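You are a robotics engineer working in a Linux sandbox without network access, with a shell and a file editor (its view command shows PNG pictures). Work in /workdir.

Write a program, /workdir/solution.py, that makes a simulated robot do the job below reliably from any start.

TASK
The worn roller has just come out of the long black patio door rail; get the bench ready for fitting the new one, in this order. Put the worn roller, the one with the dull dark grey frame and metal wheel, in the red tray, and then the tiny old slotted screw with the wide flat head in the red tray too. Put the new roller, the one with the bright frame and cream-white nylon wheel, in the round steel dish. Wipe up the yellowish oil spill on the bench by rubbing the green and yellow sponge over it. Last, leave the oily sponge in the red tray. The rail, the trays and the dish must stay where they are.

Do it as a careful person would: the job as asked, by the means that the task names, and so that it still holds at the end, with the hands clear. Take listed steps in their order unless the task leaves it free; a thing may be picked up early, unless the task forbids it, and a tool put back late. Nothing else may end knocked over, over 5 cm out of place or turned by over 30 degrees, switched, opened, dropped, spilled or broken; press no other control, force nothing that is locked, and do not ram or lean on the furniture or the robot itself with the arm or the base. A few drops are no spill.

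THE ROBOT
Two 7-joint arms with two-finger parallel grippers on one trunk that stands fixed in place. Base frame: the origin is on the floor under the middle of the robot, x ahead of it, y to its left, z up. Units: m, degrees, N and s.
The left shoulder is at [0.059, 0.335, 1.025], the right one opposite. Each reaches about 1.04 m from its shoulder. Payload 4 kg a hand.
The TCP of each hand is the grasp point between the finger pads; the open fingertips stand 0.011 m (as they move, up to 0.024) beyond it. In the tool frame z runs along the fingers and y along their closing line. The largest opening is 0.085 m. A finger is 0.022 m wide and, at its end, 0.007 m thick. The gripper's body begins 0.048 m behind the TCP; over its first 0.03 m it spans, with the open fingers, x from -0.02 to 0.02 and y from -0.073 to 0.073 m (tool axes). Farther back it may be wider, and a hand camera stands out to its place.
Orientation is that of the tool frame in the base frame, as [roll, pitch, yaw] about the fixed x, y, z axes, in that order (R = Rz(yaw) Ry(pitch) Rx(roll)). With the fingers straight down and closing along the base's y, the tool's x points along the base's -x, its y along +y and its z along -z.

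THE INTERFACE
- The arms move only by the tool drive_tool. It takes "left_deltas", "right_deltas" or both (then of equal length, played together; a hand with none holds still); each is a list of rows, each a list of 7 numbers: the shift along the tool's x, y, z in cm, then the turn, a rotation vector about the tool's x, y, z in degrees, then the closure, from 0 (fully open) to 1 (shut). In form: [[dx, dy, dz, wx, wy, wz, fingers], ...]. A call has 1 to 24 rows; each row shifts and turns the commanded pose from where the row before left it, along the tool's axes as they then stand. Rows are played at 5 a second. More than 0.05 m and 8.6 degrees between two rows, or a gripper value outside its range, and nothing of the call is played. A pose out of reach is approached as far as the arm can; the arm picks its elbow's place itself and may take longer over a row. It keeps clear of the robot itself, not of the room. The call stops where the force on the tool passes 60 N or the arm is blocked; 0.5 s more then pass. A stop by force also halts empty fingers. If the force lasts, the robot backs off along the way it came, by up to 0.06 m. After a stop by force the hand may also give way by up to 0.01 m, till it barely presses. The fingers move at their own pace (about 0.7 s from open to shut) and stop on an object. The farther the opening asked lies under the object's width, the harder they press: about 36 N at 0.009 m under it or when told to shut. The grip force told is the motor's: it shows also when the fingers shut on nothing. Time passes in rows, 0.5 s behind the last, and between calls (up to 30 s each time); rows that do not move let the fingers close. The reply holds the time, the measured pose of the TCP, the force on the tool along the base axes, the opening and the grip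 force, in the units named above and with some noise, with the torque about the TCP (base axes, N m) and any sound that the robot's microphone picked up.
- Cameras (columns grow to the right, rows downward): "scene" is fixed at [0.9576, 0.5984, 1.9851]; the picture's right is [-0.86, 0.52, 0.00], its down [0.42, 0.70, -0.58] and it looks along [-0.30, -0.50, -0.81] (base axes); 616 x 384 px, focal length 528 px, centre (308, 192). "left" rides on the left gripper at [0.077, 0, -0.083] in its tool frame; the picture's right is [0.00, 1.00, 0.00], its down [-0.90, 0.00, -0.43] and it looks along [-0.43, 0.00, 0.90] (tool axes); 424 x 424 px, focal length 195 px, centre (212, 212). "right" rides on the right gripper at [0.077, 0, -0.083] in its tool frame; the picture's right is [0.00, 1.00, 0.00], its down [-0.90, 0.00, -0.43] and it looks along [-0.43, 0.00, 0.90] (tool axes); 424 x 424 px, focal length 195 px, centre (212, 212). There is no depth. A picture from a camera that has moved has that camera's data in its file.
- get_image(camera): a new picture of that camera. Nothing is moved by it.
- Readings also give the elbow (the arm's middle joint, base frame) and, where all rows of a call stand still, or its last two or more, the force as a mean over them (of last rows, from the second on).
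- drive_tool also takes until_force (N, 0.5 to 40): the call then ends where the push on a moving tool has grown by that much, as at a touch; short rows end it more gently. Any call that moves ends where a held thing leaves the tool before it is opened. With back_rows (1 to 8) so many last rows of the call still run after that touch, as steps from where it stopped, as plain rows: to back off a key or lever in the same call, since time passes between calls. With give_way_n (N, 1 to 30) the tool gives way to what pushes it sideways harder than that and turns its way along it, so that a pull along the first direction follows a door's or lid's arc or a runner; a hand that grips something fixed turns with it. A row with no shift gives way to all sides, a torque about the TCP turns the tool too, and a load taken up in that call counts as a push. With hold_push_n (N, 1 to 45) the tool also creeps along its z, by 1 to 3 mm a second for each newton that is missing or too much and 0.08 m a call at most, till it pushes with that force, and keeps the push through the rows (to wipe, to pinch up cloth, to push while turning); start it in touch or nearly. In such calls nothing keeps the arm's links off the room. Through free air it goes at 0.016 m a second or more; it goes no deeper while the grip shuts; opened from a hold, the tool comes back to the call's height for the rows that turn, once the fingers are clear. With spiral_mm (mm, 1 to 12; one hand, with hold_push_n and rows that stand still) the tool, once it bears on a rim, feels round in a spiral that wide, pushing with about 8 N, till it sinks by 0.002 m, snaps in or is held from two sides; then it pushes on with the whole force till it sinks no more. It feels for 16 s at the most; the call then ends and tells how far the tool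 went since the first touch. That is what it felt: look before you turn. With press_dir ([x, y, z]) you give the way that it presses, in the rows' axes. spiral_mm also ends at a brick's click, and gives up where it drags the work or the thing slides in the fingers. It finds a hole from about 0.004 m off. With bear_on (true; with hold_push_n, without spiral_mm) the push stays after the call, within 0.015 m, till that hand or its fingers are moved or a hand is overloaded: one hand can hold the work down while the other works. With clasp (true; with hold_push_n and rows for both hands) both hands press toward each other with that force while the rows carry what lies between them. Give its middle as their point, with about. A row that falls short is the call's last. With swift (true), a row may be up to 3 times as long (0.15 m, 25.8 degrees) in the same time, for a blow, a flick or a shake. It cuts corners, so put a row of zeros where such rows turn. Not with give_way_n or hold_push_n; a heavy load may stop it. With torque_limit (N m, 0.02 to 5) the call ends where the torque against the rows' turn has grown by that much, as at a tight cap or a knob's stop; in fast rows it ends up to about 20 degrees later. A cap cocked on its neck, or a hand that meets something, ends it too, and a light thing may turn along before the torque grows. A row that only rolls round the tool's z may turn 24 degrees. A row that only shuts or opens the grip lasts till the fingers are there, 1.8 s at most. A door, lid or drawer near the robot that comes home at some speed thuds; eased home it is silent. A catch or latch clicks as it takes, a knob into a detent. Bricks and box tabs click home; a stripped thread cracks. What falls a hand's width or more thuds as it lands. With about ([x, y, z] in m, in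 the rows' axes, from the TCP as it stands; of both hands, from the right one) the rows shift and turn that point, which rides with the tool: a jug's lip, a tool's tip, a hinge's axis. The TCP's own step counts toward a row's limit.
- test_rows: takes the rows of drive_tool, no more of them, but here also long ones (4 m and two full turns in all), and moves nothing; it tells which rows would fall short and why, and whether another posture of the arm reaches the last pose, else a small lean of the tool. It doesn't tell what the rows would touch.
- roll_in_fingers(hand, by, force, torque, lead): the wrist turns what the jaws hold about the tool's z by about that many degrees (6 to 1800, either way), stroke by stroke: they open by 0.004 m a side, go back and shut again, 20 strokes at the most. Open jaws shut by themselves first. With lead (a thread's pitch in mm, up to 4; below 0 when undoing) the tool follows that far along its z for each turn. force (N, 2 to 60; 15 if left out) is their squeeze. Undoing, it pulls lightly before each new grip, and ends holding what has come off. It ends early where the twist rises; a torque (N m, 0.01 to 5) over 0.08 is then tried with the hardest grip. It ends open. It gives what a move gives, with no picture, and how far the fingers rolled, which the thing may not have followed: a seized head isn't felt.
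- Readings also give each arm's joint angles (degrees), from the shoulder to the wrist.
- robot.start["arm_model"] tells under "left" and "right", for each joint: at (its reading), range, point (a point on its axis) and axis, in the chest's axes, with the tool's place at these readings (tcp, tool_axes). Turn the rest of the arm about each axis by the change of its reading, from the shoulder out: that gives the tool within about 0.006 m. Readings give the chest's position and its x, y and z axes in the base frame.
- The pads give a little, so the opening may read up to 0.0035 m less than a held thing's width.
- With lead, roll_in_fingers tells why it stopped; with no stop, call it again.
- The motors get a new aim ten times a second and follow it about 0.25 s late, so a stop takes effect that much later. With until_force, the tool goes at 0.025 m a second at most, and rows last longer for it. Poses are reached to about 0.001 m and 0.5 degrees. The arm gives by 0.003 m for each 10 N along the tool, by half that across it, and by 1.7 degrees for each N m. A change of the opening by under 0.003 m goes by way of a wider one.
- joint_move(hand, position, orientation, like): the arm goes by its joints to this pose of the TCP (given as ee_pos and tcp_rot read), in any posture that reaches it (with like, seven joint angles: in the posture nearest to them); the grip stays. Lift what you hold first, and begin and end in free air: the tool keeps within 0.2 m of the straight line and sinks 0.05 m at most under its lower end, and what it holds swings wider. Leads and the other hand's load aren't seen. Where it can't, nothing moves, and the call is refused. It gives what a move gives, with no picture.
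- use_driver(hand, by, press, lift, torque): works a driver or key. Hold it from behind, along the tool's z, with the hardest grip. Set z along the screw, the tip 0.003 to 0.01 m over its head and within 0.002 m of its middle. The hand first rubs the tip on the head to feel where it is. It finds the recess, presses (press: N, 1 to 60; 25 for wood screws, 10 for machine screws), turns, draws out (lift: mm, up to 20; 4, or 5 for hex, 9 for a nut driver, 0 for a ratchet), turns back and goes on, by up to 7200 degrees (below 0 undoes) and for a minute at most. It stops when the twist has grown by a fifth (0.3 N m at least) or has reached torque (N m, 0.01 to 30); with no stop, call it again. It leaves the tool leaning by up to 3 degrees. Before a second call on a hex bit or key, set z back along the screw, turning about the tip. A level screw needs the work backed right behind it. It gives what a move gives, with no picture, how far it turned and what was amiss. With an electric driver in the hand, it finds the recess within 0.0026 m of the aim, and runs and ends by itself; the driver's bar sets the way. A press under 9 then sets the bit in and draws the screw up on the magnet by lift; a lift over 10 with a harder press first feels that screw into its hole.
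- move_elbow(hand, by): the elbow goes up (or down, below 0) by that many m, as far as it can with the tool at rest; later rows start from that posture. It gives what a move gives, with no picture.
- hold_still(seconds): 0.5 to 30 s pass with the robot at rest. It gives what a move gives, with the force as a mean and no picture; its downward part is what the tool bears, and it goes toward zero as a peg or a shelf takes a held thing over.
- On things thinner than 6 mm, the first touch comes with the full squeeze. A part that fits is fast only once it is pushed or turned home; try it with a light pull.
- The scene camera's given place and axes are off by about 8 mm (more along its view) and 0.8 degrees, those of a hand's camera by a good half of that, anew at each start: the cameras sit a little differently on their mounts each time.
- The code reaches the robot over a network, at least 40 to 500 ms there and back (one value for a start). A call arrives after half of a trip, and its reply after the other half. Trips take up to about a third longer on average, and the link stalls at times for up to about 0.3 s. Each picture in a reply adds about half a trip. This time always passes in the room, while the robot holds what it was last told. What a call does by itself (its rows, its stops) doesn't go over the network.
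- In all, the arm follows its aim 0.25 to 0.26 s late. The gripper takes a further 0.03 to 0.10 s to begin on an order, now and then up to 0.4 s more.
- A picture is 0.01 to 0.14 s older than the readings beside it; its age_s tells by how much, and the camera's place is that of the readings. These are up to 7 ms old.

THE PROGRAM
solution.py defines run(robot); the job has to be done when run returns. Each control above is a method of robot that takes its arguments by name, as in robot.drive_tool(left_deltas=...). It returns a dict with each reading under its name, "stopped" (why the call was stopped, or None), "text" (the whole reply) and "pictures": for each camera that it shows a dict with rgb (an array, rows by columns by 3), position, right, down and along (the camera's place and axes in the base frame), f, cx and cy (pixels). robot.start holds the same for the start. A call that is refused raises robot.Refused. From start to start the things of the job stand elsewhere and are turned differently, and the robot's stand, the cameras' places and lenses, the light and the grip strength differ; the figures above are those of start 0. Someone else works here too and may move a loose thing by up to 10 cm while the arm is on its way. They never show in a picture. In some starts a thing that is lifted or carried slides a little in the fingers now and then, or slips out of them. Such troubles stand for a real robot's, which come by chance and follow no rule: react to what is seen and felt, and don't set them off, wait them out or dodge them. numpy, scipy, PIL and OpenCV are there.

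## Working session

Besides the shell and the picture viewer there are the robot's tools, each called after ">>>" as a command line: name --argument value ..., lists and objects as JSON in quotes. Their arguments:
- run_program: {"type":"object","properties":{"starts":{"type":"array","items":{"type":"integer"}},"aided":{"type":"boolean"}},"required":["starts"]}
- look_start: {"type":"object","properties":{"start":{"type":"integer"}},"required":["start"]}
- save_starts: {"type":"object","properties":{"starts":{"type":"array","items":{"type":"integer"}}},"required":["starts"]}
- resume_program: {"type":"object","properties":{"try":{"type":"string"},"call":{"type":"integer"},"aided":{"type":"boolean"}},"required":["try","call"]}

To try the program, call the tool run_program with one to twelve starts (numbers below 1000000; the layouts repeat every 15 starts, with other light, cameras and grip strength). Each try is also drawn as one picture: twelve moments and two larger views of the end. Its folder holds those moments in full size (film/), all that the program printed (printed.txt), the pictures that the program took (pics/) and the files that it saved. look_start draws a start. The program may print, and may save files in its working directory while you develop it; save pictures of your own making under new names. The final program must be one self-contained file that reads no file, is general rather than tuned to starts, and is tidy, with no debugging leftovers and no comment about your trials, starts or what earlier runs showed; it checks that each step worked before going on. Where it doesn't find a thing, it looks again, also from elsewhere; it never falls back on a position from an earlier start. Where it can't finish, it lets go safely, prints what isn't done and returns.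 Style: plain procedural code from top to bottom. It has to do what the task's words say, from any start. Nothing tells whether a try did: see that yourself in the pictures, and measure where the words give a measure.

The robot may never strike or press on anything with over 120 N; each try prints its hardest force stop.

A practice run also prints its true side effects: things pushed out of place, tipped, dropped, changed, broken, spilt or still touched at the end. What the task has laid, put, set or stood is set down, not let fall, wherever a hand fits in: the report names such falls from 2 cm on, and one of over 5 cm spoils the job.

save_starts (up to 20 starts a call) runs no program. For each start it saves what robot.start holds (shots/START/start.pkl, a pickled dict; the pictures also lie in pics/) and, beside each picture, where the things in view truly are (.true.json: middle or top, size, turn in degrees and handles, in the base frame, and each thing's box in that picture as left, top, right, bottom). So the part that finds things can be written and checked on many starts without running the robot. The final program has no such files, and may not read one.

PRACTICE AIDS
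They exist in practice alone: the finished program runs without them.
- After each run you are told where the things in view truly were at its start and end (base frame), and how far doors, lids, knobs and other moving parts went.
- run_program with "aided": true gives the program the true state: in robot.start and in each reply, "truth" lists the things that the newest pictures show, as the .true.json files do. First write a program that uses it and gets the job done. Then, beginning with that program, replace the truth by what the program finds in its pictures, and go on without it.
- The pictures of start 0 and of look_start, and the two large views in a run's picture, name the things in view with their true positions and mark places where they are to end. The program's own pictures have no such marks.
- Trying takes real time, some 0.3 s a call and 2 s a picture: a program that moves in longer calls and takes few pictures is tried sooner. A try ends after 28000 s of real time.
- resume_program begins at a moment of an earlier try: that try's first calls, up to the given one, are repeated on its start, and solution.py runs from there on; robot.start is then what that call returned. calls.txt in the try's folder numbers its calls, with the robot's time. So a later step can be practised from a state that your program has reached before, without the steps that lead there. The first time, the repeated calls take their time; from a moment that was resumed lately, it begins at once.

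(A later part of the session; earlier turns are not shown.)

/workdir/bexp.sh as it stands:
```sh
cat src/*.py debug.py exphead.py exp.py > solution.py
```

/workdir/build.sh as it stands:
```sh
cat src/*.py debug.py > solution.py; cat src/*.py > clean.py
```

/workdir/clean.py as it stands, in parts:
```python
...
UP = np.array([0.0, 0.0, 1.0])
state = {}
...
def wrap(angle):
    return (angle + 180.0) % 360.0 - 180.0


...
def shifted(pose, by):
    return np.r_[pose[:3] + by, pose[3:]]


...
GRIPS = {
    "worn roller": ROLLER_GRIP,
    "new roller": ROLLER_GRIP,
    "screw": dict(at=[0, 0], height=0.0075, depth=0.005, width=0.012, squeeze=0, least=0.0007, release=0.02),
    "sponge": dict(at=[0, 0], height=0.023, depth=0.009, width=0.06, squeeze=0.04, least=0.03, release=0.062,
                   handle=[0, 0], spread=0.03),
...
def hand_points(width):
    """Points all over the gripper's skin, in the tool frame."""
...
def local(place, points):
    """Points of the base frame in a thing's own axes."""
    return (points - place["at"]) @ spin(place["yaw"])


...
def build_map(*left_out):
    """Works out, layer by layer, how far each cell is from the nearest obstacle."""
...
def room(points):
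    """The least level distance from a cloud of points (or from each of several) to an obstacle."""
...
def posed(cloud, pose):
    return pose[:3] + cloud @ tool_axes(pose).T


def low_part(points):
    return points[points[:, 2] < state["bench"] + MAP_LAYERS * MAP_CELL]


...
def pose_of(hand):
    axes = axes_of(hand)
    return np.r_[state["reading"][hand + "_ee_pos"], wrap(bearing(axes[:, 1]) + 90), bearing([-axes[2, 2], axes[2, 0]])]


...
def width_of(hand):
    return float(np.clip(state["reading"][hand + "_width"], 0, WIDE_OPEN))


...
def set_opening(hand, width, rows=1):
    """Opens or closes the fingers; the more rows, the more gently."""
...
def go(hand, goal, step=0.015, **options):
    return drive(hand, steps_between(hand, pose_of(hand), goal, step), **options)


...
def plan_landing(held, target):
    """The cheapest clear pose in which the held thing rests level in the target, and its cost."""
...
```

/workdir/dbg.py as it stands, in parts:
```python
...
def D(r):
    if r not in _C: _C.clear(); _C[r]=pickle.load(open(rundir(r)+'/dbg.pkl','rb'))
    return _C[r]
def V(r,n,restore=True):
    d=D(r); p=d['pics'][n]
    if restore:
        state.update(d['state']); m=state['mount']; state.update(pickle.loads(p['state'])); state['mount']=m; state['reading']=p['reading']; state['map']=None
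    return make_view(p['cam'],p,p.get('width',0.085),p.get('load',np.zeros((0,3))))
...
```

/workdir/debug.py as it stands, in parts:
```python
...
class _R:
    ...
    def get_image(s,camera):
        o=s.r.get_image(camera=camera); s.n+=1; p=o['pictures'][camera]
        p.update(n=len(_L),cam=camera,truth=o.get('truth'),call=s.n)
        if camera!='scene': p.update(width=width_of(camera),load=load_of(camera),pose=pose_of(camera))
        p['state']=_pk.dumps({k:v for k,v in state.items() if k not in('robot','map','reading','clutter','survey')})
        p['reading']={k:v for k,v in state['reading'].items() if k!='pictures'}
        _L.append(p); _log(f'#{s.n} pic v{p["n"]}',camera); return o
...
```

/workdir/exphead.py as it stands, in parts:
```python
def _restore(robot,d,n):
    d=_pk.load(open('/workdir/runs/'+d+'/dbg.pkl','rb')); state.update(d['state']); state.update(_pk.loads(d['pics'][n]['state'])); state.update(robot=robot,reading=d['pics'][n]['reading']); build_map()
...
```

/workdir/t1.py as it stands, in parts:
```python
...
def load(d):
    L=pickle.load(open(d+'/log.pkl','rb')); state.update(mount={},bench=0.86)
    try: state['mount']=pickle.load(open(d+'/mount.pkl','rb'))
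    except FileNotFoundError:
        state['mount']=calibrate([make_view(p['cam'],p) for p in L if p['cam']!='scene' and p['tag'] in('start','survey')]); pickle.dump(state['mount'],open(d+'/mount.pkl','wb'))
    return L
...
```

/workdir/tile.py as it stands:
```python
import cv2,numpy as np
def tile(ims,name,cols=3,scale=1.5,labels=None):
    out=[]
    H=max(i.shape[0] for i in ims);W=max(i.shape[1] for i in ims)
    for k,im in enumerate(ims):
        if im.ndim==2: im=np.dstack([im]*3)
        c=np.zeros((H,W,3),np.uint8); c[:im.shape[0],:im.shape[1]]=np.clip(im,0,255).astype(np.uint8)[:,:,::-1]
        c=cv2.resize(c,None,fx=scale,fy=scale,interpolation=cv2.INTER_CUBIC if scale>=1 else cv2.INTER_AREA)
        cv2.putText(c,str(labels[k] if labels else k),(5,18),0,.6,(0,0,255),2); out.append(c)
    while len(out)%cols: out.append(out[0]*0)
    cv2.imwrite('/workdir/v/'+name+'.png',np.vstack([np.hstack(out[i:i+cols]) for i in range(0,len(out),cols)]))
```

```bash
cd /workdir; cat src/6_*.py src/7_*.py
```

```text
# ---------------------------------------------------------------- getting to know the bench

def find_work_area():
    """The middle of the work and the way the bench faces, roughly, from the fixed camera."""
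    ahead = np.array([0.65, 0.0, state["bench"]])
    state.update(centre=ahead, facing=0.0)
    view = make_view("scene", state["robot"].get_image(camera="scene")["pictures"]["scene"])
    for tray in outline_places("red tray", [view], ahead, 0.85, state["bench"]):
        spills = [patch.mean(0) for patch in oil_patches([view], tray["at"], 0.4, 0.001)]
        state["centre"] = min(spills, key=lambda point: apart(point, tray["at"]), default=(tray["at"] + ahead) / 2)
        toward = bearing(state["centre"])
        state["facing"] = toward + (tray["yaw"] - toward + 45) % 90 - 45


def survey(height):
    """Pictures of the whole work area by both hands."""
    views = []
    for hand in HANDS:
        side = side_of(hand)
        set_opening(hand, WIDE_OPEN)
        for ahead, aside, turn, pitch in SURVEY:
            eye = state["centre"] + spin(state["facing"]) @ [ahead, side * aside - 0.01, height]
            views.append(look_from(hand, eye, side * turn, pitch))
    return views


def guess_bench_height(views):
    """The bench height at which the views agree best on the red tray's rim."""
    grid = level_grid(state["centre"], SEARCH_RADIUS, 0.005, state["bench"])
    for patch in patches(share(views, "red", grid)[0] > 0.6, grid, 100)[:1]:
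        fits = [fit for rise in np.arange(-0.06, 0.061, 0.005)
                for fit in outline_places("red tray", views, patch.mean(0), 0.06, state["bench"] + rise)]
        if fits:
            return max(fits, key=lambda fit: fit["score"])["at"][2]
    return state["bench"]


def find_things(views):
    """Notes where everything is. Returns the names of what the views do not show."""
    state["centre"][2] = state["bench"]
    centre, places = state["centre"], state["places"]
    fixtures = {name: next((place for place in outline_places(name, views, centre, SEARCH_RADIUS, state["bench"])
                            if place["score"] > SHAPES[name]["least"]), None) for name in ("red tray", "dish")}
    fixtures["rail"] = find_rail(views)
    if not all(fixtures.values()):
        return [name for name, place in fixtures.items() if not place]
    places.clear()
    places.update(fixtures)
    places["board"] = dict(places["rail"], at=placed(places["rail"], [RAIL_OVERHANG + 0.075, -0.009])[0])
    state["scrap"] = [local(places["red tray"], lump)[:, :2] for lump in lumps_in_tray(views)]
    for name in ("blue tray", "sponge", "screwdriver", "new roller", "worn roller"):
        place = spot(name, views, centre, SEARCH_RADIUS)
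        if place:
            places[name] = place
    spills = oil_patches(without_things(views), centre, 0.25, 0.0006)
    missing = [name for name in ("sponge", "new roller", "worn roller") if name not in places] + ["oil spill"] * (not spills)
    if not missing:
        state["spill"] = min(spills, key=lambda patch: apart(patch.mean(0), centre))
        state["clutter"] = map_clutter(views)
        state["marks"] = marks_on_bench(views)
        build_map()
    return missing


def feel_bench():
    """The bench's height, by touching it where it is bare."""
    hand, grid = state["working"], map_grid()
    space = state["map"][1].copy()
    for point in state["marks"] + [state["spill"].mean(0)]:
        space = np.minimum(space, np.linalg.norm(grid - point, axis=-1) - 0.04)
    space[(np.linalg.norm(grid - shoulder(hand), axis=-1) > 0.68) | ~on_bench(grid, 0.08)] = 0
    worth = np.minimum(space, 0.06) - 0.02 * np.linalg.norm(grid - state["centre"], axis=-1)
    point = grid.reshape(-1, 3)[worth.argmax()] + finger_reach(0) * UP
    touch = np.r_[point, outward(hand, point), 0]
    state["opening"][hand] = 0.0
    travel(hand, shifted(touch, 0.02 * UP))
    if not go(hand, shifted(touch, -0.025 * UP), 0.0025, until_force=4):
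        raise GiveUp("the bench is not where it was seen")
    height = pose_of(hand)[2] - finger_reach(0)
    go(hand, shifted(touch, 0.07 * UP), 0.03)
    return height


def get_to_know_bench():
    for hand in HANDS:
        park(hand)
    find_work_area()
    views = [make_view(hand, state["robot"].start["pictures"][hand]) for hand in HANDS]
    for height in (0.27, 0.34, 0.23):
        views += survey(height)
        for _ in range(2):
            state["mount"] = {}
            state["mount"] = calibrate([make_view(view["camera"], view["picture"]) for view in views])
            views = [make_view(view["camera"], view["picture"]) for view in views]
            before, state["bench"] = state["bench"], guess_bench_height(views[2:])
            if abs(before - state["bench"]) < 0.012:
                break
        missing = find_things(views[2:])
        if not missing:
            state["bench"] = feel_bench()
            missing = find_things(views[2:])
        if not missing:
            return
    raise GiveUp("not found: " + ", ".join(missing))


def note_place(name, place):
    """Notes that the thing, with all that lies in it, has been moved to this place."""
    places = state["places"]
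    known = places[name]
    if name == "red tray":
        place = dict(place, yaw=known["yaw"] + wrap(2 * (place["yaw"] - known["yaw"])) / 2)
    for other in [other for other in GRIPS if other in places and container_at(places[other]["at"]) == name]:
        *offset, height = local(known, places[other]["at"])
        places[other] = dict(places[other], at=placed(place, offset, height)[0],
                             yaw=places[other]["yaw"] + place["yaw"] - known["yaw"])
    places[name] = place
    clear_clutter(name, place)


def watchful_look(hand, *left_out):
    """A picture, in which the things round about are checked too, as somebody may have moved one."""
    view = look(hand)
    for name in SHAPES:
        known = state["places"].get(name)
        if name in ("screw", *left_out) or not known or apart(known["at"], view["eye"]) > 0.3:
            continue
        sure = SHAPES[name]["least"] + 0.08
        seen = spot(name, [view], known["at"], 0.008)
        if not seen or seen["score"] < sure:
            seen = spot(name, [view], known["at"], 0.12)
        slant = apart(known["at"], view["eye"]) / (view["eye"][2] - state["bench"])
        if seen and seen["score"] > sure and apart(seen["at"], known["at"]) > 0.005 + 0.016 * slant:
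            note_place(name, seen)
    return view


def look_round(point, height, turns):
    """Pictures of this point from several sides."""
    hand = state["working"]
    if not state["held"] and (hand is None or apart(shoulder(hand), point) > 0.75):
        hand = nearest_hand(point)
    build_map()
    views = []
    for turn in turns:
        offset = spin(outward(hand, point) + turn) @ [0.3 * height, 0, height]
        views.append(look_from(hand, np.r_[point[:2], state["bench"]] + offset, turn / 2))
    return views


def search(name, centre):
    """Finds a thing anew that is not where it was last seen: first round about, then all over the bench."""
    views = look_round(centre, 0.24, (-80, 80))
    place = spot(name, views, centre, 0.19)
    for height in (0.27, 0.22):
        if not place:
            views += survey(height)
            place = spot(name, views, centre, 0.19) or spot(name, views, state["centre"], SEARCH_RADIUS)
    if place:
        clear_clutter(name, place)
        return place
    if name == "screw":
        return sweep_under_rail()
    raise GiveUp(f"the {name} is nowhere to be seen")


def look_before(name, hand, pose, opening=WIDE_OPEN):
    """A picture of the thing from this pose, with the fingers out of the way if there is room."""
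    build_map()
    state["opening"][hand] = WIDE_OPEN if room(posed(hand_points(WIDE_OPEN), pose)) > 0.005 else opening
    travel(hand, pose)
    return watchful_look(hand, name)


def seen_again(name, views):
    """Brings the thing's place up to date. Returns whether it still is where it was."""
    place = state["places"][name]
    pixel = project(views[-1], place["at"][None, None] + 0.012 * UP)
    if name == "screw" and not sight(without_things(views[-1:], name, container_at(place["at"]))[0], pixel, 1):
        return True
    seen = spot(name, views[-1:], place["at"], 0.015)
    if seen and len(views) > 1 and apart(seen["at"], place["at"]) < 0.004:
        seen = spot(name, views, seen["at"], 0.008) or seen
    state["places"][name] = seen or search(name, place["at"])
    return bool(seen)


def identify_screw(candidates):
    """Looks closely at these specks till one proves to be the screw. Returns its place, or None."""
    marks = state["marks"]
    for mark in candidates[:4]:
        views = look_round(mark, 0.19, (-80, 80))
        state["marks"] = [other for other in marks if other is not mark]
        heads = [spot("screw", [view], mark, 0.012) for view in views]
        if all(head and head["score"] for head in heads) and apart(heads[0]["at"], heads[1]["at"]) < 0.003:
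            return heads[0]
        state["marks"] = marks
        moved = None if any(heads) else spot("screw", views, mark, 0.12)
        if moved:
            return moved
    return None


# ---------------------------------------------------------------- picking up and setting down

def close_on(name, grip):
    """Goes in from the hovering pose, grips and lifts. Returns whether the thing is held."""
    hand, pose, way, wanted = grip["hand"], grip["pose"], grip["way"], GRIPS[name]
    set_opening(hand, grip["opening"])
    go(hand, shifted(pose, HOVER * way))
    bumped = go(hand, shifted(pose, 0.02 * way), 0.005, until_force=5)
    if not bumped:
        settle(hand, shifted(pose, 0.02 * way))
        bumped = go(hand, pose, 0.004, until_force=4)
    if bumped and np.linalg.norm(pose_of(hand)[:3] - pose[:3]) < 0.004:
        bumped = go(hand, shifted(pose_of(hand), 0.004 * way))
    if not bumped:
        if name == "screw" and go(hand, shifted(pose, -0.008 * UP), 0.002, until_force=3):
            go(hand, shifted(pose_of(hand), (finger_reach(0) - finger_reach(grip["opening"]) + 0.0008) * UP))
        set_opening(hand, wanted["squeeze"], 4)
        if grips_something(hand, name) and width_of(hand) < wanted["width"] + 0.01:
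            state["held"] = holding(name, hand, pose_of(hand))
            state["places"].pop(name)
            go(hand, shifted(pose_of(hand), 0.003 * UP + HOVER * way), 0.01)
            return True
        set_opening(hand, grip["opening"])
    go(hand, shifted(pose, HOVER * way))
    return False


def drag_nearer(name):
    """Slides a thing that cannot be gripped where it lies, with the fingertips on its top."""
    drag = "handle" in GRIPS[name] and plan_drag(name)
    if not drag:
        raise GiveUp(f"the {name} is out of reach")
    hand, track = drag
    place = state["places"][name]
    if not seen_again(name, [look_before(name, hand, shifted(track[0], 0.07 * UP))]):
        return
    set_opening(hand, GRIPS[name]["spread"])
    go(hand, shifted(track[0], 0.015 * UP))
    settle(hand, shifted(track[0], 0.015 * UP))
    go(hand, shifted(track[0], -0.008 * UP), 0.002, until_force=3)
    sunk = (pose_of(hand)[2] - track[0][2]) * UP
    press(hand, [shifted(pose, sunk) for pose in track[:1] * 2 + track], 4)
    go(hand, shifted(track[-1], 0.05 * UP))
    set_opening(hand, WIDE_OPEN)
    expected = place["at"] + track[-1][:3] - track[0][:3]
    state["places"][name] = spot(name, [look(hand)], expected, 0.05) or search(name, expected)


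def pick_up(name, target):
    """Ends with the thing in a hand. Returns where that hand is to take it."""
    views = []
    for _ in range(30):
        grip = plan_grip(name, target)
        if not grip:
            views = []
            if name == "screw":
                state["places"][name] = sweep_under_rail()
            else:
                drag_nearer(name)
        elif len(views) < 2:
            lookout = shifted(grip["pose"], HOVER * grip["way"])
            if not views:
                lookout = shifted(lookout, 0.03 * UP - 0.035 * tool_axes(lookout)[:, 2])
            views.append(look_before(name, grip["hand"], lookout, grip["opening"]))
            views = views if seen_again(name, views) else []
        elif close_on(name, grip):
            return grip["goal"]
        else:
            views = []
    raise GiveUp(f"the {name} could not be gripped")


def set_down(pose):
    """Lowers the held thing till it rests, lets go and draws back."""
    held = state["held"]
    hand, name = held["hand"], held["name"]
    travel(hand, shifted(pose, 0.045 * UP))
    settle(hand, shifted(pose, 0.045 * UP))
    go(hand, shifted(pose, 0.012 * UP), 0.005, until_force=4) or go(hand, shifted(pose, -0.004 * UP), 0.002, until_force=3)
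    here = pose_of(hand)
    place = dict(at=posed(held["foot"], here), yaw=here[3] + held["turn"], side=held["side"], score=0.0)
    state["held"] = None
    set_opening(hand, GRIPS[name]["release"], 3)
    state["places"][name] = place
    go(hand, shifted(here, 0.06 * UP), 0.012)


def look_past_load(point):
    """A picture of the point, taken so that the held thing does not hide it."""
    hand = state["held"]["hand"]
    pose = pose_of(hand)
    pose[2] += state["bench"] + 0.075 - posed(load_of(hand), pose)[:, 2].min()
    pose[3] = outward(hand, point) + np.clip(wrap(pose[3] - outward(hand, point)), -60, 60)
    eye = posed(CAMERA_AT, pose)
    ahead = (eye[2] - point[2]) * np.tan(np.radians(0.8 * pose[4]))
    travel(hand, shifted(pose, (point - eye - spin(pose[3]) @ [ahead, 0, 0]) * [1, 1, 0]))
    return watchful_look(hand)


def check_container(name):
    """Makes sure where the tray or the dish stands before the held thing goes into it."""
    view = look_past_load(state["places"][name]["at"] + 0.03 * UP)
    known = state["places"][name]["at"]
    if not spot(name, [view], known, 0.012):
        seen = spot(name, look_round(known, 0.26, (-80, 0, 80)), known, 0.15)
        if seen:
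            note_place(name, seen)


def deliver(target):
    """Sets the held thing down in the target or, if this grip does not allow that, at a handy spot of the bench."""
    build_map()
    if target in ("red tray", "dish"):
        check_container(target)
        build_map()
    for goal in (target, "bench"):
        pose = plan_landing(state["held"], goal)[0]
        if pose is not None:
            return set_down(pose)
    raise GiveUp(f"there is no room for the {state['held']['name']}")


def look_after(name):
    """Looks where the thing lies that was just let go."""
    hand, left_at = state["working"], state["places"][name]["at"]
    set_opening(hand, WIDE_OPEN)
    state["places"][name] = spot(name, [watchful_look(hand, name)], left_at, 0.035) or search(name, left_at)


def lies_in(name, target):
    place = state["places"][name]
    if target == "home":
        return apart(place["at"], state["home"]["at"]) < 0.03 and abs(wrap(place["yaw"] - state["home"]["yaw"])) < 18
    return container_at(place["at"]) == target


def recover():
    """After a slip: lifts the empty hand clear and finds where the thing has gone."""
    held, state["held"] = state["held"], None
    hand, name = held["hand"], held["name"]
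    print(f"The {name} slipped out of the fingers.")
    here = pose_of(hand)
    go(hand, shifted(here, 0.05 * UP))
    set_opening(hand, WIDE_OPEN)
    state["places"][name] = search(name, posed(held["foot"], here))


def move_to(name, target):
    for _ in range(7):
        try:
            deliver(target if state["held"] else pick_up(name, target))
            look_after(name)
        except Slipped:
            recover()
        if lies_in(name, target):
            return
    raise GiveUp(f"the {name} did not get to its place")


# ---------------------------------------------------------------- the job

def sweep_under_rail():
    """Borrows the screwdriver to sweep out the gap under the rail, where no finger fits. Returns the screw's place."""
    if "screwdriver" not in state["places"] or state["sweeps"] == len(SWEEP_DEPTHS):
        raise GiveUp("the screw is nowhere to be seen or cannot be got at")
    state["sweeps"] += 1
    state.setdefault("home", state["places"]["screwdriver"])
    state["places"].pop("screw", None)
    for _ in range(5):
        try:
            goal = pick_up("screwdriver", "rail")
            build_map()
            hand, poses = state["held"]["hand"], plan_sweep(state["held"])[0]
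            if goal == "rail" and poses:
                sweep(hand, poses)
                break
            deliver("bench")
        except Slipped:
            recover()
    move_to("screwdriver", "home")
    end = state["places"]["rail"]["at"]
    state["marks"] = [mark for mark in state["marks"] if apart(mark, end) > 0.12]
    return search("screw", placed(state["places"]["rail"], [-0.06, 0])[0])


def sweep(hand, poses):
    """Feels for the bench with the screwdriver's tip, then takes the tip through the poses just above it."""
    shaft, across, _ = spin(poses[0][3] + state["held"]["turn"]).T
    travel(hand, shifted(poses[0], 0.06 * UP))
    go(hand, shifted(poses[0], 0.015 * UP), 0.008)
    for rise in np.arange(0.011, 0, -0.0015):
        go(hand, shifted(poses[0], rise * UP))
        if np.dot(state["reading"][hand + "_wrist_torque"], across) < -0.11:
            break
    rise = (pose_of(hand)[2] + 0.0015 - poses[0][2]) * UP
    for pose in poses:
        if go(hand, shifted(pose, rise), 0.004, until_force=5):
            break
    here = pose_of(hand)
    go(hand, shifted(here, shaft * np.dot(poses[0][:3] - here[:3], shaft)), 0.004)
    go(hand, shifted(pose_of(hand), 0.06 * UP), 0.008)


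def find_screw():
    place = identify_screw(state["marks"])
    if not place:
        fresh = [mark for mark in marks_on_bench(survey(0.22)) if all(apart(mark, old) > 0.015 for old in state["marks"])]
        state["marks"] = fresh + state["marks"]
        place = identify_screw(state["marks"])
    state["places"]["screw"] = place or sweep_under_rail()


def rub(patch):
    """Rubs the held sponge to and fro over the patch, coming from its end."""
    held = state["held"]
    hand = held["hand"]
    build_map()
    (x, y), size, yaw = cv2.minAreaRect(patch[:, :2].astype(np.float32))
    strokes = np.array([[1.3, 0], [-1, 0], [-1, 1], [1, 1], [1, -1], [-1, -1], [-1, 0], [1, 0], [-1, 0], [0, 0]])
    best, best_cost = None, np.inf
    for scale, end, heading in product((1, 0.7, 0.4), (0, 180), range(0, 360, 15)):
        area = dict(at=np.array([x, y, state["bench"]]), yaw=yaw + 90 * (size[1] > size[0]) + end, side=1)
        corners = placed(area, strokes * scale * [max(size) / 2 + 0.012, min(size) / 3])
        poses = [carrying_pose(held, np.zeros(3), corner, heading) for corner in corners]
        if all(reachable(hand, pose) for pose in poses):
            gap = min(room(posed(hand_cloud(hand), pose) + 0.003 * UP) for pose in poses)
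            cost = max(strain(hand, pose) for pose in poses) + 3 * tightness(gap - 0.005) - 60 * scale
            if cost < best_cost:
                best, best_cost = poses, cost
    if not best:
        return False
    travel(hand, shifted(best[0], 0.02 * UP))
    go(hand, shifted(best[0], -0.008 * UP), 0.003, until_force=4)
    sunk = (pose_of(hand)[2] - best[0][2]) * UP
    press(hand, [shifted(pose, sunk) for a, b in zip(best, best[1:]) for pose in steps_between(hand, a, b, 0.012)], 6)
    go(hand, shifted(pose_of(hand), 0.05 * UP))
    return True


def oil_left():
    """The points of the spill that still show oil."""
    spill = state["spill"]
    view = look_past_load(spill.mean(0))
    drops = oil_patches(without_things([view]), spill.mean(0), 0.08, 0.00002)
    drops = [drop for drop in drops if min(apart(drop.mean(0), point) for point in spill) < 0.012]
    return np.vstack(drops + [np.zeros((0, 3))])


def wipe_spill():
    patch = state["spill"]
    for _ in range(8):
        try:
            if not state["held"]:
                pick_up("sponge", "red tray")
            if not rub(patch):
                deliver("bench")
                continue
            patch = oil_left()
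            if not len(patch):
                return
        except Slipped:
            recover()
    raise GiveUp("some oil will not come off")


def check_all():
    """A last look into the tray and the dish; what has come out meanwhile goes back in."""
    for target, names in (("red tray", ("worn roller", "sponge")), ("dish", ("new roller",))):
        look_round(state["places"][target]["at"], 0.26, (0,))
        watchful_look(state["working"])
        for name in names:
            if not lies_in(name, target):
                move_to(name, target)


def finish():
    """Sets down whatever is still held and takes the hands clear."""
    try:
        if state["held"]:
            deliver("home" if state["held"]["name"] == "screwdriver" else "bench")
    except (GiveUp, Slipped):
        state["held"] = None
    if state["working"]:
        park(state["working"])


def run(robot):
    state.clear()
    state.update(robot=robot, reading=robot.start, mount={}, bench=USUAL_BENCH_HEIGHT, places={}, map=None, held=None,
                 working=None, opening=dict.fromkeys(HANDS, WIDE_OPEN), marks=[], scrap=[], sweeps=0)
    to_do = ["worn roller into the red tray", "screw into the red tray", "new roller into the dish",
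             "wiping up the oil", "sponge into the red tray", "the last check"]
    try:
        get_to_know_bench()
        move_to("worn roller", "red tray")
        to_do.pop(0)
        find_screw()
        move_to("screw", "red tray")
        to_do.pop(0)
        move_to("new roller", "dish")
        to_do.pop(0)
        wipe_spill()
        to_do.pop(0)
        move_to("sponge", "red tray")
        to_do.pop(0)
        check_all()
        print("The job is done.")
    except (GiveUp, robot.Refused) as reason:
        print(f"Stopped: {reason}. Not done: {'; '.join(to_do)}.")
    finish()
```

```bash
cd /workdir; cat debug.py; echo ------; cat exphead.py; echo -----; cat exp.py; echo ----; cat ev.py; echo ----; cat tr.sh; echo; cat ed.py; cat dbg.py
```

```text
# ---- development wrapper
import pickle as _pk, time as _t, traceback as _tb
_L=[]; _F=[None]; _D=[0]
def _fmt(x):
    if isinstance(x,np.ndarray): return np.array2string(x,precision=4,suppress_small=True,max_line_width=300) if x.size<9 else f'<{x.shape}>'
    if isinstance(x,dict):
        if 'light' in x: return 'v%s'%x['picture'].get('n','')
        return '{'+' '.join(f'{k}={_fmt(v)}' for k,v in x.items())+'}'
    if isinstance(x,(list,tuple)): return '['+','.join(_fmt(v) for v in x[:5])+']'
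    if isinstance(x,(float,np.floating)): return f'{x:.4g}'
    return str(x)
def _log(*a):
    _F[0].write('  '*_D[0]+' '.join(a)+'\n'); _F[0].flush()
def _trace(n,pre):
    f=globals()[n]
    def g(*a,**k):
        if pre: _log('>',n,*map(_fmt,a))
        _D[0]+=1; t=_t.time()
        try: r=f(*a,**k)
        finally: _D[0]-=1
        _log('<',n,*([] if pre else map(_fmt,a)),'=>',_fmt(r),'(%.1fs)'%(_t.time()-t) if _t.time()-t>3 else '')
        if n=='find_things': _log('   places',_fmt(state['places']),_fmt(state['marks']))
        return r
    globals()[n]=g
for _n in 'spot specks plan_grip guess_bench_height feel_bench find_things brightness travel oil_left oil_patches plan_drag lump'.split():
    if _n in globals(): _trace(_n,False)
for _n in 'search identify_screw close_on pick_up set_down deliver look_after move_to wipe rub drag_nearer sweep_under_rail sweep recover check_load note_place check_container'.split():
    if _n in globals(): _trace(_n,True)
class _R:
    def __init__(s,r): s.r=r; s.start=r.start; s.Refused=r.Refused; s.n=0
    def get_image(s,camera):
        o=s.r.get_image(camera=camera); s.n+=1; p=o['pictures'][camera]
        p.update(n=len(_L),cam=camera,truth=o.get('truth'),call=s.n)
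        if camera!='scene': p.update(width=width_of(camera),load=load_of(camera),pose=pose_of(camera))
        p['state']=_pk.dumps({k:v for k,v in state.items() if k not in('robot','map','reading','clutter','survey')})
        p['reading']={k:v for k,v in state['reading'].items() if k!='pictures'}
        _L.append(p); _log(f'#{s.n} pic v{p["n"]}',camera); return o
    def __getattr__(s,name):
        def f(**k):
            o=getattr(s.r,name)(**k); s.n+=1
            h='left' if 'left_deltas' in k or k.get('hand')=='left' else 'right'
            if h+'_ee_pos' in o:
                _log(f'#{s.n}',name[:5],h,str(len(k.get(h+'_deltas',[]))),' '.join(f'{a}={b}' for a,b in k.items() if a in('until_force','hold_push_n')),'t',str(o['time']),str(o[h+'_ee_pos']),'F',str(o[h+'_wrist_force']),'w',str(o[h+'_width']),'g',str(o[h+'_grasp_force']),str(o['stopped'] or '')[:110],*[f'{a}:{b}' for a,b in o.items() if 'sound' in a or 'heard' in a])
            return o
        return f
_run=run
def run(robot):
    _L.clear(); _F[0]=open('trace.txt','w'); _D[0]=0
    try: _run(_R(robot))
    except Exception: print(_tb.format_exc()[-900:])
    finally:
        _pk.dump(dict(pics=_L,state={k:v for k,v in state.items() if k not in('robot','map','reading','survey')}),open('dbg.pkl','wb')); _F[0].close()
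------

def _restore(robot,d,n):
    d=_pk.load(open('/workdir/runs/'+d+'/dbg.pkl','rb')); state.update(d['state']); state.update(_pk.loads(d['pics'][n]['state'])); state.update(robot=robot,reading=d['pics'][n]['reading']); build_map()
def _tr(robot,name,cam='scene'):
    t=[t for t in robot.get_image(camera=cam)['truth'] if t['name'].endswith(name)]
    return [(x['centre'],x.get('yaw'),x.get('tilt'),x.get('size')) for x in t]
-----

def _run(robot):
    _restore(robot,'018_start2',38)
    state['reading']=robot.start; h=state['held']['hand']
    def tr(s):
        print(s,[(t['centre']) for t in robot.get_image(camera=h)['truth'] if 'sponge' in t['name']],pose_of(h)[:3],width_of(h))
    tr('above')
    go(h,shifted(pose_of(h),-0.016*UP),0.002,until_force=3); tr('touch')
    state['held']=None
    for w in (0.052,0.062): set_opening(h,w,2); tr('open')
    for k in range(3): go(h,shifted(pose_of(h),0.008*UP),0.012); tr('up')
----
import sys,glob,re,pickle,numpy as np
for d in sorted(sum((glob.glob(f'/workdir/runs/{a}*') for a in sys.argv[1:]),[]),key=lambda d:[int(x) for x in re.findall(r'\d+',d)]):
    ev=[]
    for l in open(d+'/trace.txt'):
        l=l.strip()
        m=re.match(r'> (search|note_place|identify_screw|drag_nearer|recover|sweep_under_rail|rub|deliver bench) ?([a-z ]*)',l)
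        if m: ev.append((m[1]+' '+m[2]).strip().replace('_nearer','').replace('deliver bench','relay'))
        if l.startswith('< close_on => False'): ev.append('MISS')
    last={};mv=[]
    for p in pickle.load(open(d+'/dbg.pkl','rb'))['pics']:
        for t in p['truth'] or []:
            if t['name'] in('red scrap tray','parts dish','patio door rail','blue parts tray','flat screwdriver','old hollow rivet','cordless driver'):
                c=np.array(t['centre']); l=last.setdefault(t['name'],c)
                if np.linalg.norm(c-l)>0.0015: mv.append(f"{t['name'].split()[-1]}@v{p['n']}:{np.linalg.norm(c-l)*1000:.0f}"); last[t['name']]=c
    print(d.split('/')[-1],'|'.join(ev),' ## ',' '.join(mv))
----
d=$(ls -d runs/*_start$1 | tail -1); grep -v -e brightness -e '< travel' -e 'places {' -e oil_patches -e '< specks' $d/trace.txt | sed -n "/${2:-move_to}/,/${3:-ZZZ}/p" | sed -e 's/the force on the tool changed.*/touch/; s/  */ /g; s/until_force/uf/; s/ drive//; s/stopped in//; s/(\w* hand)//; s/side=1 //' | cut -c1-170

import glob
def sub(a,b):
    hits=[f for f in glob.glob('/workdir/src/*.py') if a in open(f).read()]
    assert len(hits)==1 and open(hits[0]).read().count(a)==1,(hits,a)
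    s=open(hits[0]).read(); open(hits[0],'w').write(s.replace(a,b))
def fn(name,text):
    """replace a whole top-level function"""
    import re
    for f in glob.glob('/workdir/src/*.py'):
        s=open(f).read(); m=re.search(r'^def %s\(.*?(?=^\S|\Z)'%name,s,re.S|re.M)
        if m:
            open(f,'w').write(s[:m.start()]+(text.strip('\n')+'\n\n\n' if text else '')+s[m.end():]); return
    raise KeyError(name)
import pickle,glob,sys,time
from clean import *
import clean
from tile import tile
np.set_printoptions(precision=4,suppress=True,linewidth=200)
def rundir(r): return sorted(glob.glob(f'/workdir/runs/{r}' if '_' in str(r) else f'/workdir/runs/*_start{r}'))[-1]
_C={}
def D(r):
    if r not in _C: _C.clear(); _C[r]=pickle.load(open(rundir(r)+'/dbg.pkl','rb'))
    return _C[r]
def V(r,n,restore=True):
    d=D(r); p=d['pics'][n]
    if restore:
        state.update(d['state']); m=state['mount']; state.update(pickle.loads(p['state'])); state['mount']=m; state['reading']=p['reading']; state['map']=None
    return make_view(p['cam'],p,p.get('width',0.085),p.get('load',np.zeros((0,3))))
def show(r,ns,cols=4,scale=1,mask=False):
    ims=[]
    for n in ns:
        v=V(r,n); im=v['picture']['rgb'].copy()
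        if mask: im[cv2.morphologyEx(v['free'],cv2.MORPH_GRADIENT,np.ones((2,2)))>0]=(0,255,0)
        ims.append(im)
    tile(ims,'o1',cols,scale,list(ns))
if __name__=='__main__':
    ns=[int(x) for x in sys.argv[2:]]; show(sys.argv[1],ns,min(4,len(ns)),1 if len(ns)<=8 else 0.8,True)
```

>>> resume_program --try "018_start2" --call 143 --aided true

```text
start 2: the program ran to its end; ended at 356 s after 13 calls; force stops 0; side effects: sponge is still touched; picture: runs/023_start2/film.png
truly, at the start (base frame, m): worn door roller middle [0.518, 0.083, 0.918], turned -70.0 degrees; red scrap tray middle [0.73, 0.17, 0.875], turned -90.0 degrees; new nylon roller middle [0.732, -0.133, 0.867], turned -56.0 degrees; parts dish middle [0.51, -0.243, 0.882], turned -167.0 degrees; sponge middle [0.847, -0.142, 0.876]; worn wheel at the rail's vice end middle [0.502, 0.099, 0.918], turned to 0.0 degrees (shut 0.0, open 360.0); deck board offcut middle [0.538, 0.234, 0.872], turned -90.0 degrees; driver chuck middle [0.503, -0.429, 0.885], turned to -0.0 degrees (shut 0.0, open 360.0)
truly, at the end (base frame, m): worn door roller middle [0.717, 0.147, 0.871], turned 0.0 degrees; red scrap tray middle [0.73, 0.17, 0.875], turned -90.0 degrees; new nylon roller middle [0.516, -0.24, 0.871], turned -1.0 degrees; parts dish middle [0.51, -0.243, 0.882], turned -167.0 degrees; sponge middle [0.732, 0.195, 0.907]; worn wheel at the rail's vice end middle [0.696, 0.138, 0.871], turned to 2.6 degrees (shut 0.0, open 360.0); old hollow rivet middle [0.77, 0.12, 0.866], turned -90.0 degrees; deck board offcut middle [0.538, 0.234, 0.872], turned -90.0 degrees; new hollow rivet middle [0.856, 0.018, 0.866], turned -172.0 degrees; new hollow rivet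 middle [0.891, 0.014, 0.866], turned -160.0 degrees; new hollow rivet middle [0.873, -0.005, 0.866], turned 166.0 degrees; blue parts tray middle [0.885, 0.005, 0.868], turned 0.0 degrees; direction switch middle [0.469, -0.506, 0.885], slid to 0.014 (shut 0.0, open 0.014); torque collar middle [0.501, -0.456, 0.885], turned to 80.0 degrees (shut 0.0, open 240.0); driver chuck middle [0.503, -0.429, 0.885], turned to -0.0 degrees (shut 0.0, open 360.0); felt wax block middle [0.92, 0.45, 0.874], turned -86.0 degrees
truly, parts that move: worn wheel at the rail's vice end turns from 0 (shut) to 360 (open) degrees: 0 at the start, 0 to 2.6 on the way, 2.6 at the end; driver chuck turns from 0 (shut) to 360 (open) degrees: -0 at the start, -0 to -0 on the way, -0 at the end; direction switch slides from 0 (shut) to 14 (open) mm: 14 at the start, 14 to 14 on the way, 14 at the end; torque collar turns from 0 (shut) to 240 (open) degrees: 80 at the start, 80 to 80 on the way, 80 at the end; driver trigger slides from 0 (shut) to 8 (open) mm: -0 at the start, -0 to -0 on the way, -0 at the end; orange front battery latch turns from 0 (shut) to 7 (open) degrees: -0 at the start, -0 to -0 on the way, -0 at the end; nylon roller wheel turns from 0 (shut) to 360 (open) degrees: -0 at the start, -0 to 2.2 on the way, 2.2 at the end; pliers handle turns from 0 (shut) to 26 (open) degrees: 11 at the start, 11 to 11 on the way, 11 at the end
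above [[0.736, 0.196, 0.888]] [0.7252 0.1957 0.9118] 0.0418
touch [[0.736, 0.195, 0.881]] [0.7254 0.1951 0.9027] 0.042
open [[0.735, 0.195, 0.881]] [0.7263 0.1946 0.9021] 0.0532
open [[0.734, 0.195, 0.883]] [0.7263 0.1946 0.9021] 0.0627
up [[0.733, 0.194, 0.891]] [0.7255 0.1939 0.9092] 0.0627
up [[0.732, 0.194, 0.899]] [0.7243 0.1946 0.9169] 0.0627
up [[0.732, 0.195, 0.906]] [0.7252 0.1952 0.9254] 0.0627
```

```bash
cd /workdir; python - <<'E'
import json,glob
for f in sorted(glob.glob('shots/*/pics/*scene*.true.json'))[:40]:
    t=json.load(open(f))
    t=t if isinstance(t,list) else t.get('things',t)
    print(f.split('/')[1],[(x.get('size')) for x in t if 'sponge' in x['name']],end='; ')
E
cat > exp.py <<'E'

def _run(robot):
    _restore(robot,'018_start2',38)
    state['reading']=robot.start; h=state['held']['hand']
    def tr(s):
        print(s,[(t['centre'],t['size']) for t in robot.get_image(camera=h)['truth'] if 'sponge' in t['name']],pose_of(h),width_of(h),state['reading'][h+'_grasp_force'])
    go(h,shifted(pose_of(h),-0.016*UP),0.002,until_force=3); tr('touch')
    state['held']=None
    for w in (0.062,0.066,0.070): set_opening(h,w,2); tr('open')
    for k in range(2): go(h,shifted(pose_of(h),0.012*UP),0.012); tr('up')
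E
sh bexp.sh
```

```text
0 [None]; 1 [None]; 10 [None]; 103 [None]; 11 [None]; 12 [None]; 13 [None]; 14 [None]; 15 [None]; 16 [None]; 17 [None]; 18 [None]; 19 [None]; 2 [None]; 21 [None]; 22 [None]; 23 [None]; 24 [None]; 25 [None]; 26 [None]; 28 [None]; 29 [None]; 3 [None]; 32 [None]; 36 [None]; 38 [None]; 4 [None]; 40 [None]; 41 [None]; 43 [None]; 47 [None]; 5 [None]; 51 [None]; 58 [None]; 6 [None]; 7 [None]; 73 [None]; 8 [None]; 88 [None]; 9 [None]; 
```

>>> resume_program --try "018_start2" --call 143 --aided true

```text
start 2: the program ran to its end; ended at 347 s after 2 calls; force stops 0; side effects: sponge is still touched; picture: runs/024_start2/film.png
truly, at the start (base frame, m): worn door roller middle [0.518, 0.083, 0.918], turned -70.0 degrees; red scrap tray middle [0.73, 0.17, 0.875], turned -90.0 degrees; new nylon roller middle [0.732, -0.133, 0.867], turned -56.0 degrees; parts dish middle [0.51, -0.243, 0.882], turned -167.0 degrees; sponge middle [0.847, -0.142, 0.876]; worn wheel at the rail's vice end middle [0.502, 0.099, 0.918], turned to 0.0 degrees (shut 0.0, open 360.0); deck board offcut middle [0.538, 0.234, 0.872], turned -90.0 degrees; driver chuck middle [0.503, -0.429, 0.885], turned to -0.0 degrees (shut 0.0, open 360.0)
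truly, at the end (base frame, m): worn door roller middle [0.717, 0.147, 0.871], turned 0.0 degrees; red scrap tray middle [0.73, 0.17, 0.875], turned -90.0 degrees; old slotted screw middle [0.765, 0.154, 0.872], turned -125.0 degrees; new nylon roller middle [0.516, -0.24, 0.871], turned -1.0 degrees; parts dish middle [0.51, -0.243, 0.882], turned -167.0 degrees; sponge middle [0.736, 0.195, 0.881]; worn wheel at the rail's vice end middle [0.696, 0.138, 0.871], turned to 2.6 degrees (shut 0.0, open 360.0); old hollow rivet middle [0.77, 0.12, 0.866], turned -90.0 degrees; deck board offcut middle [0.538, 0.234, 0.872], turned -90.0 degrees; new hollow rivet middle [0.856, 0.018, 0.866], turned -172.0 degrees; new hollow rivet middle [0.891, 0.014, 0.866], turned -160.0 degrees; blue parts tray middle [0.885, 0.005, 0.868], turned 0.0 degrees; new hollow rivet middle [0.873, -0.005, 0.866], turned 166.0 degrees; direction switch middle [0.469, -0.506, 0.885], slid to 0.014 (shut 0.0, open 0.014); torque collar middle [0.501, -0.456, 0.885], turned to 80.0 degrees (shut 0.0, open 240.0); driver chuck middle [0.503, -0.429, 0.885], turned to -0.0 degrees (shut 0.0, open 360.0)
truly, parts that move: worn wheel at the rail's vice end turns from 0 (shut) to 360 (open) degrees: 0 at the start, 0 to 2.6 on the way, 2.6 at the end; driver chuck turns from 0 (shut) to 360 (open) degrees: -0 at the start, -0 to -0 on the way, -0 at the end; direction switch slides from 0 (shut) to 14 (open) mm: 14 at the start, 14 to 14 on the way, 14 at the end; torque collar turns from 0 (shut) to 240 (open) degrees: 80 at the start, 80 to 80 on the way, 80 at the end
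Traceback (most recent call last):
  File "solution.py", line 1604, in run
    try: _run(_R(robot))
         ~~~~^^^^^^^^^^^
  File "solution.py", line 1620, in _run
    go(h,shifted(pose_of(h),-0.016*UP),0.002,until_force=3); tr('touch')
                                                             ~~^^^^^^^^^
  File "solution.py", line 1619, in tr
    print(s,[(t['centre'],t['size']) for t in robot.get_image(camera=h)['truth'] if 'sponge' in t['name']],pose_of(h),width_of(h),state['reading'][h+'_grasp_force'])
                          ~^^^^^^^^
KeyError: 'size'
```

```bash
cd /workdir; python - <<'E'
import json,glob
f=sorted(glob.glob('shots/2/pics/*scene*.true.json'))[0]
t=json.load(open(f))
t=t if isinstance(t,list) else t.get('things',t)
print([x for x in t if 'sponge' in x['name']])
E
sed -i "s/(t\['centre'\],t\['size'\])/{k:v for k,v in t.items() if k not in ('name','box')}/" exp.py; sh bexp.sh
```

```text
[{'name': 'sponge', 'centre': [0.847, -0.142, 0.876], 'corners': [[0.894, -0.168, 0.863], [0.853, -0.089, 0.863], [0.8, -0.116, 0.863], [0.841, -0.196, 0.877]], 'top_z': 0.892, 'box': [275, 292, 326, 347]}]
```

>>> resume_program --try "018_start2" --call 143 --aided true

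```text
start 2: the program ran to its end; ended at 359 s after 12 calls; force stops 0; side effects: none; picture: runs/025_start2/film.png
truly, at the start (base frame, m): worn door roller middle [0.518, 0.083, 0.918], turned -70.0 degrees; red scrap tray middle [0.73, 0.17, 0.875], turned -90.0 degrees; new nylon roller middle [0.732, -0.133, 0.867], turned -56.0 degrees; parts dish middle [0.51, -0.243, 0.882], turned -167.0 degrees; sponge middle [0.847, -0.142, 0.876]; worn wheel at the rail's vice end middle [0.502, 0.099, 0.918], turned to 0.0 degrees (shut 0.0, open 360.0); deck board offcut middle [0.538, 0.234, 0.872], turned -90.0 degrees; driver chuck middle [0.503, -0.429, 0.885], turned to -0.0 degrees (shut 0.0, open 360.0)
truly, at the end (base frame, m): worn door roller middle [0.717, 0.147, 0.871], turned 0.0 degrees; red scrap tray middle [0.73, 0.17, 0.875], turned -90.0 degrees; old slotted screw middle [0.765, 0.154, 0.872], turned -125.0 degrees; new nylon roller middle [0.516, -0.24, 0.871], turned -1.0 degrees; parts dish middle [0.51, -0.243, 0.882], turned -167.0 degrees; sponge middle [0.731, 0.194, 0.88]; worn wheel at the rail's vice end middle [0.696, 0.138, 0.871], turned to 2.6 degrees (shut 0.0, open 360.0); old hollow rivet middle [0.77, 0.12, 0.866], turned -90.0 degrees; deck board offcut middle [0.538, 0.234, 0.872], turned -90.0 degrees; new hollow rivet middle [0.856, 0.018, 0.866], turned -172.0 degrees; new hollow rivet middle [0.891, 0.014, 0.866], turned -160.0 degrees; new hollow rivet middle [0.873, -0.005, 0.866], turned 166.0 degrees; blue parts tray middle [0.885, 0.005, 0.868], turned 0.0 degrees; direction switch middle [0.469, -0.506, 0.885], slid to 0.014 (shut 0.0, open 0.014); torque collar middle [0.501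, -0.456, 0.885], turned to 80.0 degrees (shut 0.0, open 240.0); driver chuck middle [0.503, -0.429, 0.885], turned to -0.0 degrees (shut 0.0, open 360.0)
truly, parts that move: worn wheel at the rail's vice end turns from 0 (shut) to 360 (open) degrees: 0 at the start, 0 to 2.6 on the way, 2.6 at the end; driver chuck turns from 0 (shut) to 360 (open) degrees: -0 at the start, -0 to -0 on the way, -0 at the end; direction switch slides from 0 (shut) to 14 (open) mm: 14 at the start, 14 to 14 on the way, 14 at the end; torque collar turns from 0 (shut) to 240 (open) degrees: 80 at the start, 80 to 80 on the way, 80 at the end
touch [{'centre': [0.736, 0.195, 0.881], 'corners': [[0.78, 0.164, 0.868], [0.779, 0.227, 0.869], [0.693, 0.226, 0.869], [0.693, 0.164, 0.868]], 'top_z': 0.897}] [ 7.25800000e-01  1.94900000e-01  9.02900000e-01 -2.05585082e-02
  5.26000421e+01] 0.0419 5.6
open [{'centre': [0.732, 0.194, 0.881], 'corners': [[0.777, 0.164, 0.893], [0.777, 0.224, 0.893], [0.687, 0.224, 0.868], [0.687, 0.164, 0.893]], 'top_z': 0.897}] [ 7.24600000e-01  1.94100000e-01  9.02300000e-01 -4.13290931e-02
  5.25001686e+01] 0.0629 0.9
open [{'centre': [0.731, 0.194, 0.88], 'corners': [[0.776, 0.165, 0.893], [0.776, 0.224, 0.893], [0.687, 0.224, 0.893], [0.687, 0.164, 0.893]], 'top_z': 0.896}] [ 7.24600000e-01  1.94100000e-01  9.02300000e-01 -4.13290931e-02
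  5.25001686e+01] 0.0666 0.1
open [{'centre': [0.731, 0.194, 0.88], 'corners': [[0.776, 0.165, 0.893], [0.776, 0.224, 0.893], [0.687, 0.224, 0.893], [0.687, 0.164, 0.893]], 'top_z': 0.896}] [ 7.24600000e-01  1.94100000e-01  9.02300000e-01 -4.13290931e-02
  5.25001686e+01] 0.0704 0.1
up [{'centre': [0.731, 0.194, 0.88], 'corners': [[0.776, 0.165, 0.893], [0.776, 0.224, 0.893], [0.687, 0.224, 0.893], [0.687, 0.164, 0.893]], 'top_z': 0.896}] [ 7.25300000e-01  1.95600000e-01  9.11800000e-01 -4.13290931e-02
  5.25001686e+01] 0.0704 0.0
up [{'centre': [0.731, 0.194, 0.88], 'corners': [[0.776, 0.165, 0.893], [0.776, 0.224, 0.893], [0.687, 0.224, 0.893], [0.687, 0.164, 0.893]], 'top_z': 0.896}] [ 0.7253      0.1958      0.9246     -0.07538026 52.4015187 ] 0.0704 0.1
```

```bash
cd /workdir; cat > t7.py <<'E'
from dbg import *
for r in sorted(glob.glob('runs/018_*')+glob.glob('runs/022_*')+glob.glob('runs/016_*')):
    r=r.split('/')[-1]; d=D(r)
    ns=[p['n'] for p in d['pics'] if (pickle.loads(p['state']).get('held') or {}).get('name')=='sponge']
    V(r,ns[-1]); build_map(); out=[]
    for rel in (0.062,0.068,0.071,0.074):
        GRIPS['sponge']['release']=rel
        pose,c=plan_landing(state['held'],'red tray')
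        if pose is None: out.append('None'); continue
        tray=state['places']['red tray']
        g=room(low_part(posed(hand_points(rel),pose))); g2=room(posed(state['held']['cloud'],pose)+0.002*UP)
        out.append('%s h%.0f p%.0f c%.0f g%.0f/%.0f'%((local(tray,posed(state['held']['foot'],pose))[:2]*1000).round(),wrap(pose[3]-tray['yaw']),pose[4],c,g*1000,g2*1000))
    print(r,' | '.join(out))
E
sh build.sh; python t7.py
```

```text
Traceback (most recent call last):
  File "/workdir/t7.py", line 5, in <module>
    V(r,ns[-1]); build_map(); out=[]
        ~~^^^^
IndexError: list index out of range
```

```bash
cd /workdir; sed -i 's/    V(r,ns\[-1\]); build/    if not ns: continue\n    V(r,ns[-1]); build/' t7.py; python t7.py
```

```text
016_start14 [28.  4.] h-90 p12 c35 g4/6 | [26.  4.] h-90 p12 c35 g4/4 | [24. -8.] h-90 p12 c42 g4/4 | [24. -8.] h-90 p12 c42 g4/4
018_start1 [26.  0.] h-90 p0 c16 g6/6 | [24. -4.] h-90 p0 c30 g4/4 | [24.  0.] h-90 p0 c41 g3/3 | [40.  0.] h-90 p0 c46 g2/2
018_start2 [24.  0.] h-90 p53 c78 g2/2 | None | [40. -0.] h-90 p53 c73 g2/2 | [40. -0.] h-90 p53 c73 g2/2
018_start3 [36. -0.] h-90 p44 c70 g2/6 | [40.  0.] h-90 p44 c68 g2/2 | [40.  0.] h-90 p44 c68 g2/2 | [40.  0.] h-90 p44 c68 g4/2
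018_start4 [26.  0.] h-75 p32 c34 g6/6 | [26.  0.] h-75 p32 c34 g6/6 | [26.  0.] h-75 p32 c45 g4/6 | [26.  0.] h-75 p32 c45 g4/6
018_start5 [28.  0.] h-90 p24 c26 g6/6 | [26.  0.] h-90 p24 c40 g4/4 | [26.  0.] h-90 p24 c63 g2/4 | [26.  0.] h-90 p24 c63 g2/4
022_start10 [28. -0.] h-75 p48 c53 g4/4 | [26.  0.] h-75 p48 c53 g4/4 | [26.  0.] h-75 p48 c53 g4/4 | [24.  2.] h-75 p48 c66 g4/3
022_start11 [24. -0.] h-90 p32 c42 g6/6 | [26.  2.] h-75 p32 c45 g4/4 | [28. -0.] h-75 p32 c44 g4/4 | [26.  2.] h-75 p32 c45 g4/4
022_start12 [28.  0.] h-90 p40 c48 g4/6 | [26. -0.] h-90 p40 c48 g4/4 | [26. -0.] h-90 p40 c71 g2/4 | [40. -0.] h-90 p40 c67 g2/2
022_start13 [26.  2.] h-90 p20 c25 g6/8 | [24.  6.] h-90 p20 c37 g4/6 | [24. -0.] h-90 p20 c39 g4/6 | [26.  0.] h-75 p20 c39 g4/4
022_start6 [24.  0.] h-90 p24 c27 g6/6 | [26.  0.] h-75 p24 c41 g4/4 | [26.  0.] h-75 p24 c41 g4/4 | [26.  0.] h-75 p24 c63 g2/4
022_start7 [24.  0.] h-90 p41 c35 g6/8 | [22.  0.] h-90 p41 c36 g6/6 | [22.  0.] h-90 p41 c36 g6/6 | [22.  0.] h-90 p41 c50 g4/6
022_start8 [24. -0.] h-90 p32 c31 g6/6 | [26.  0.] h-75 p32 c44 g4/4 | [26.  0.] h-75 p32 c44 g4/4 | [22. -0.] h-90 p32 c45 g4/4
022_start9 [24.  0.] h-90 p44 c37 g6/8 | [26. -0.] h-75 p44 c50 g4/4 | [26. -0.] h-75 p44 c50 g4/4 | [24.  0.] h-75 p44 c51 g4/4
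```

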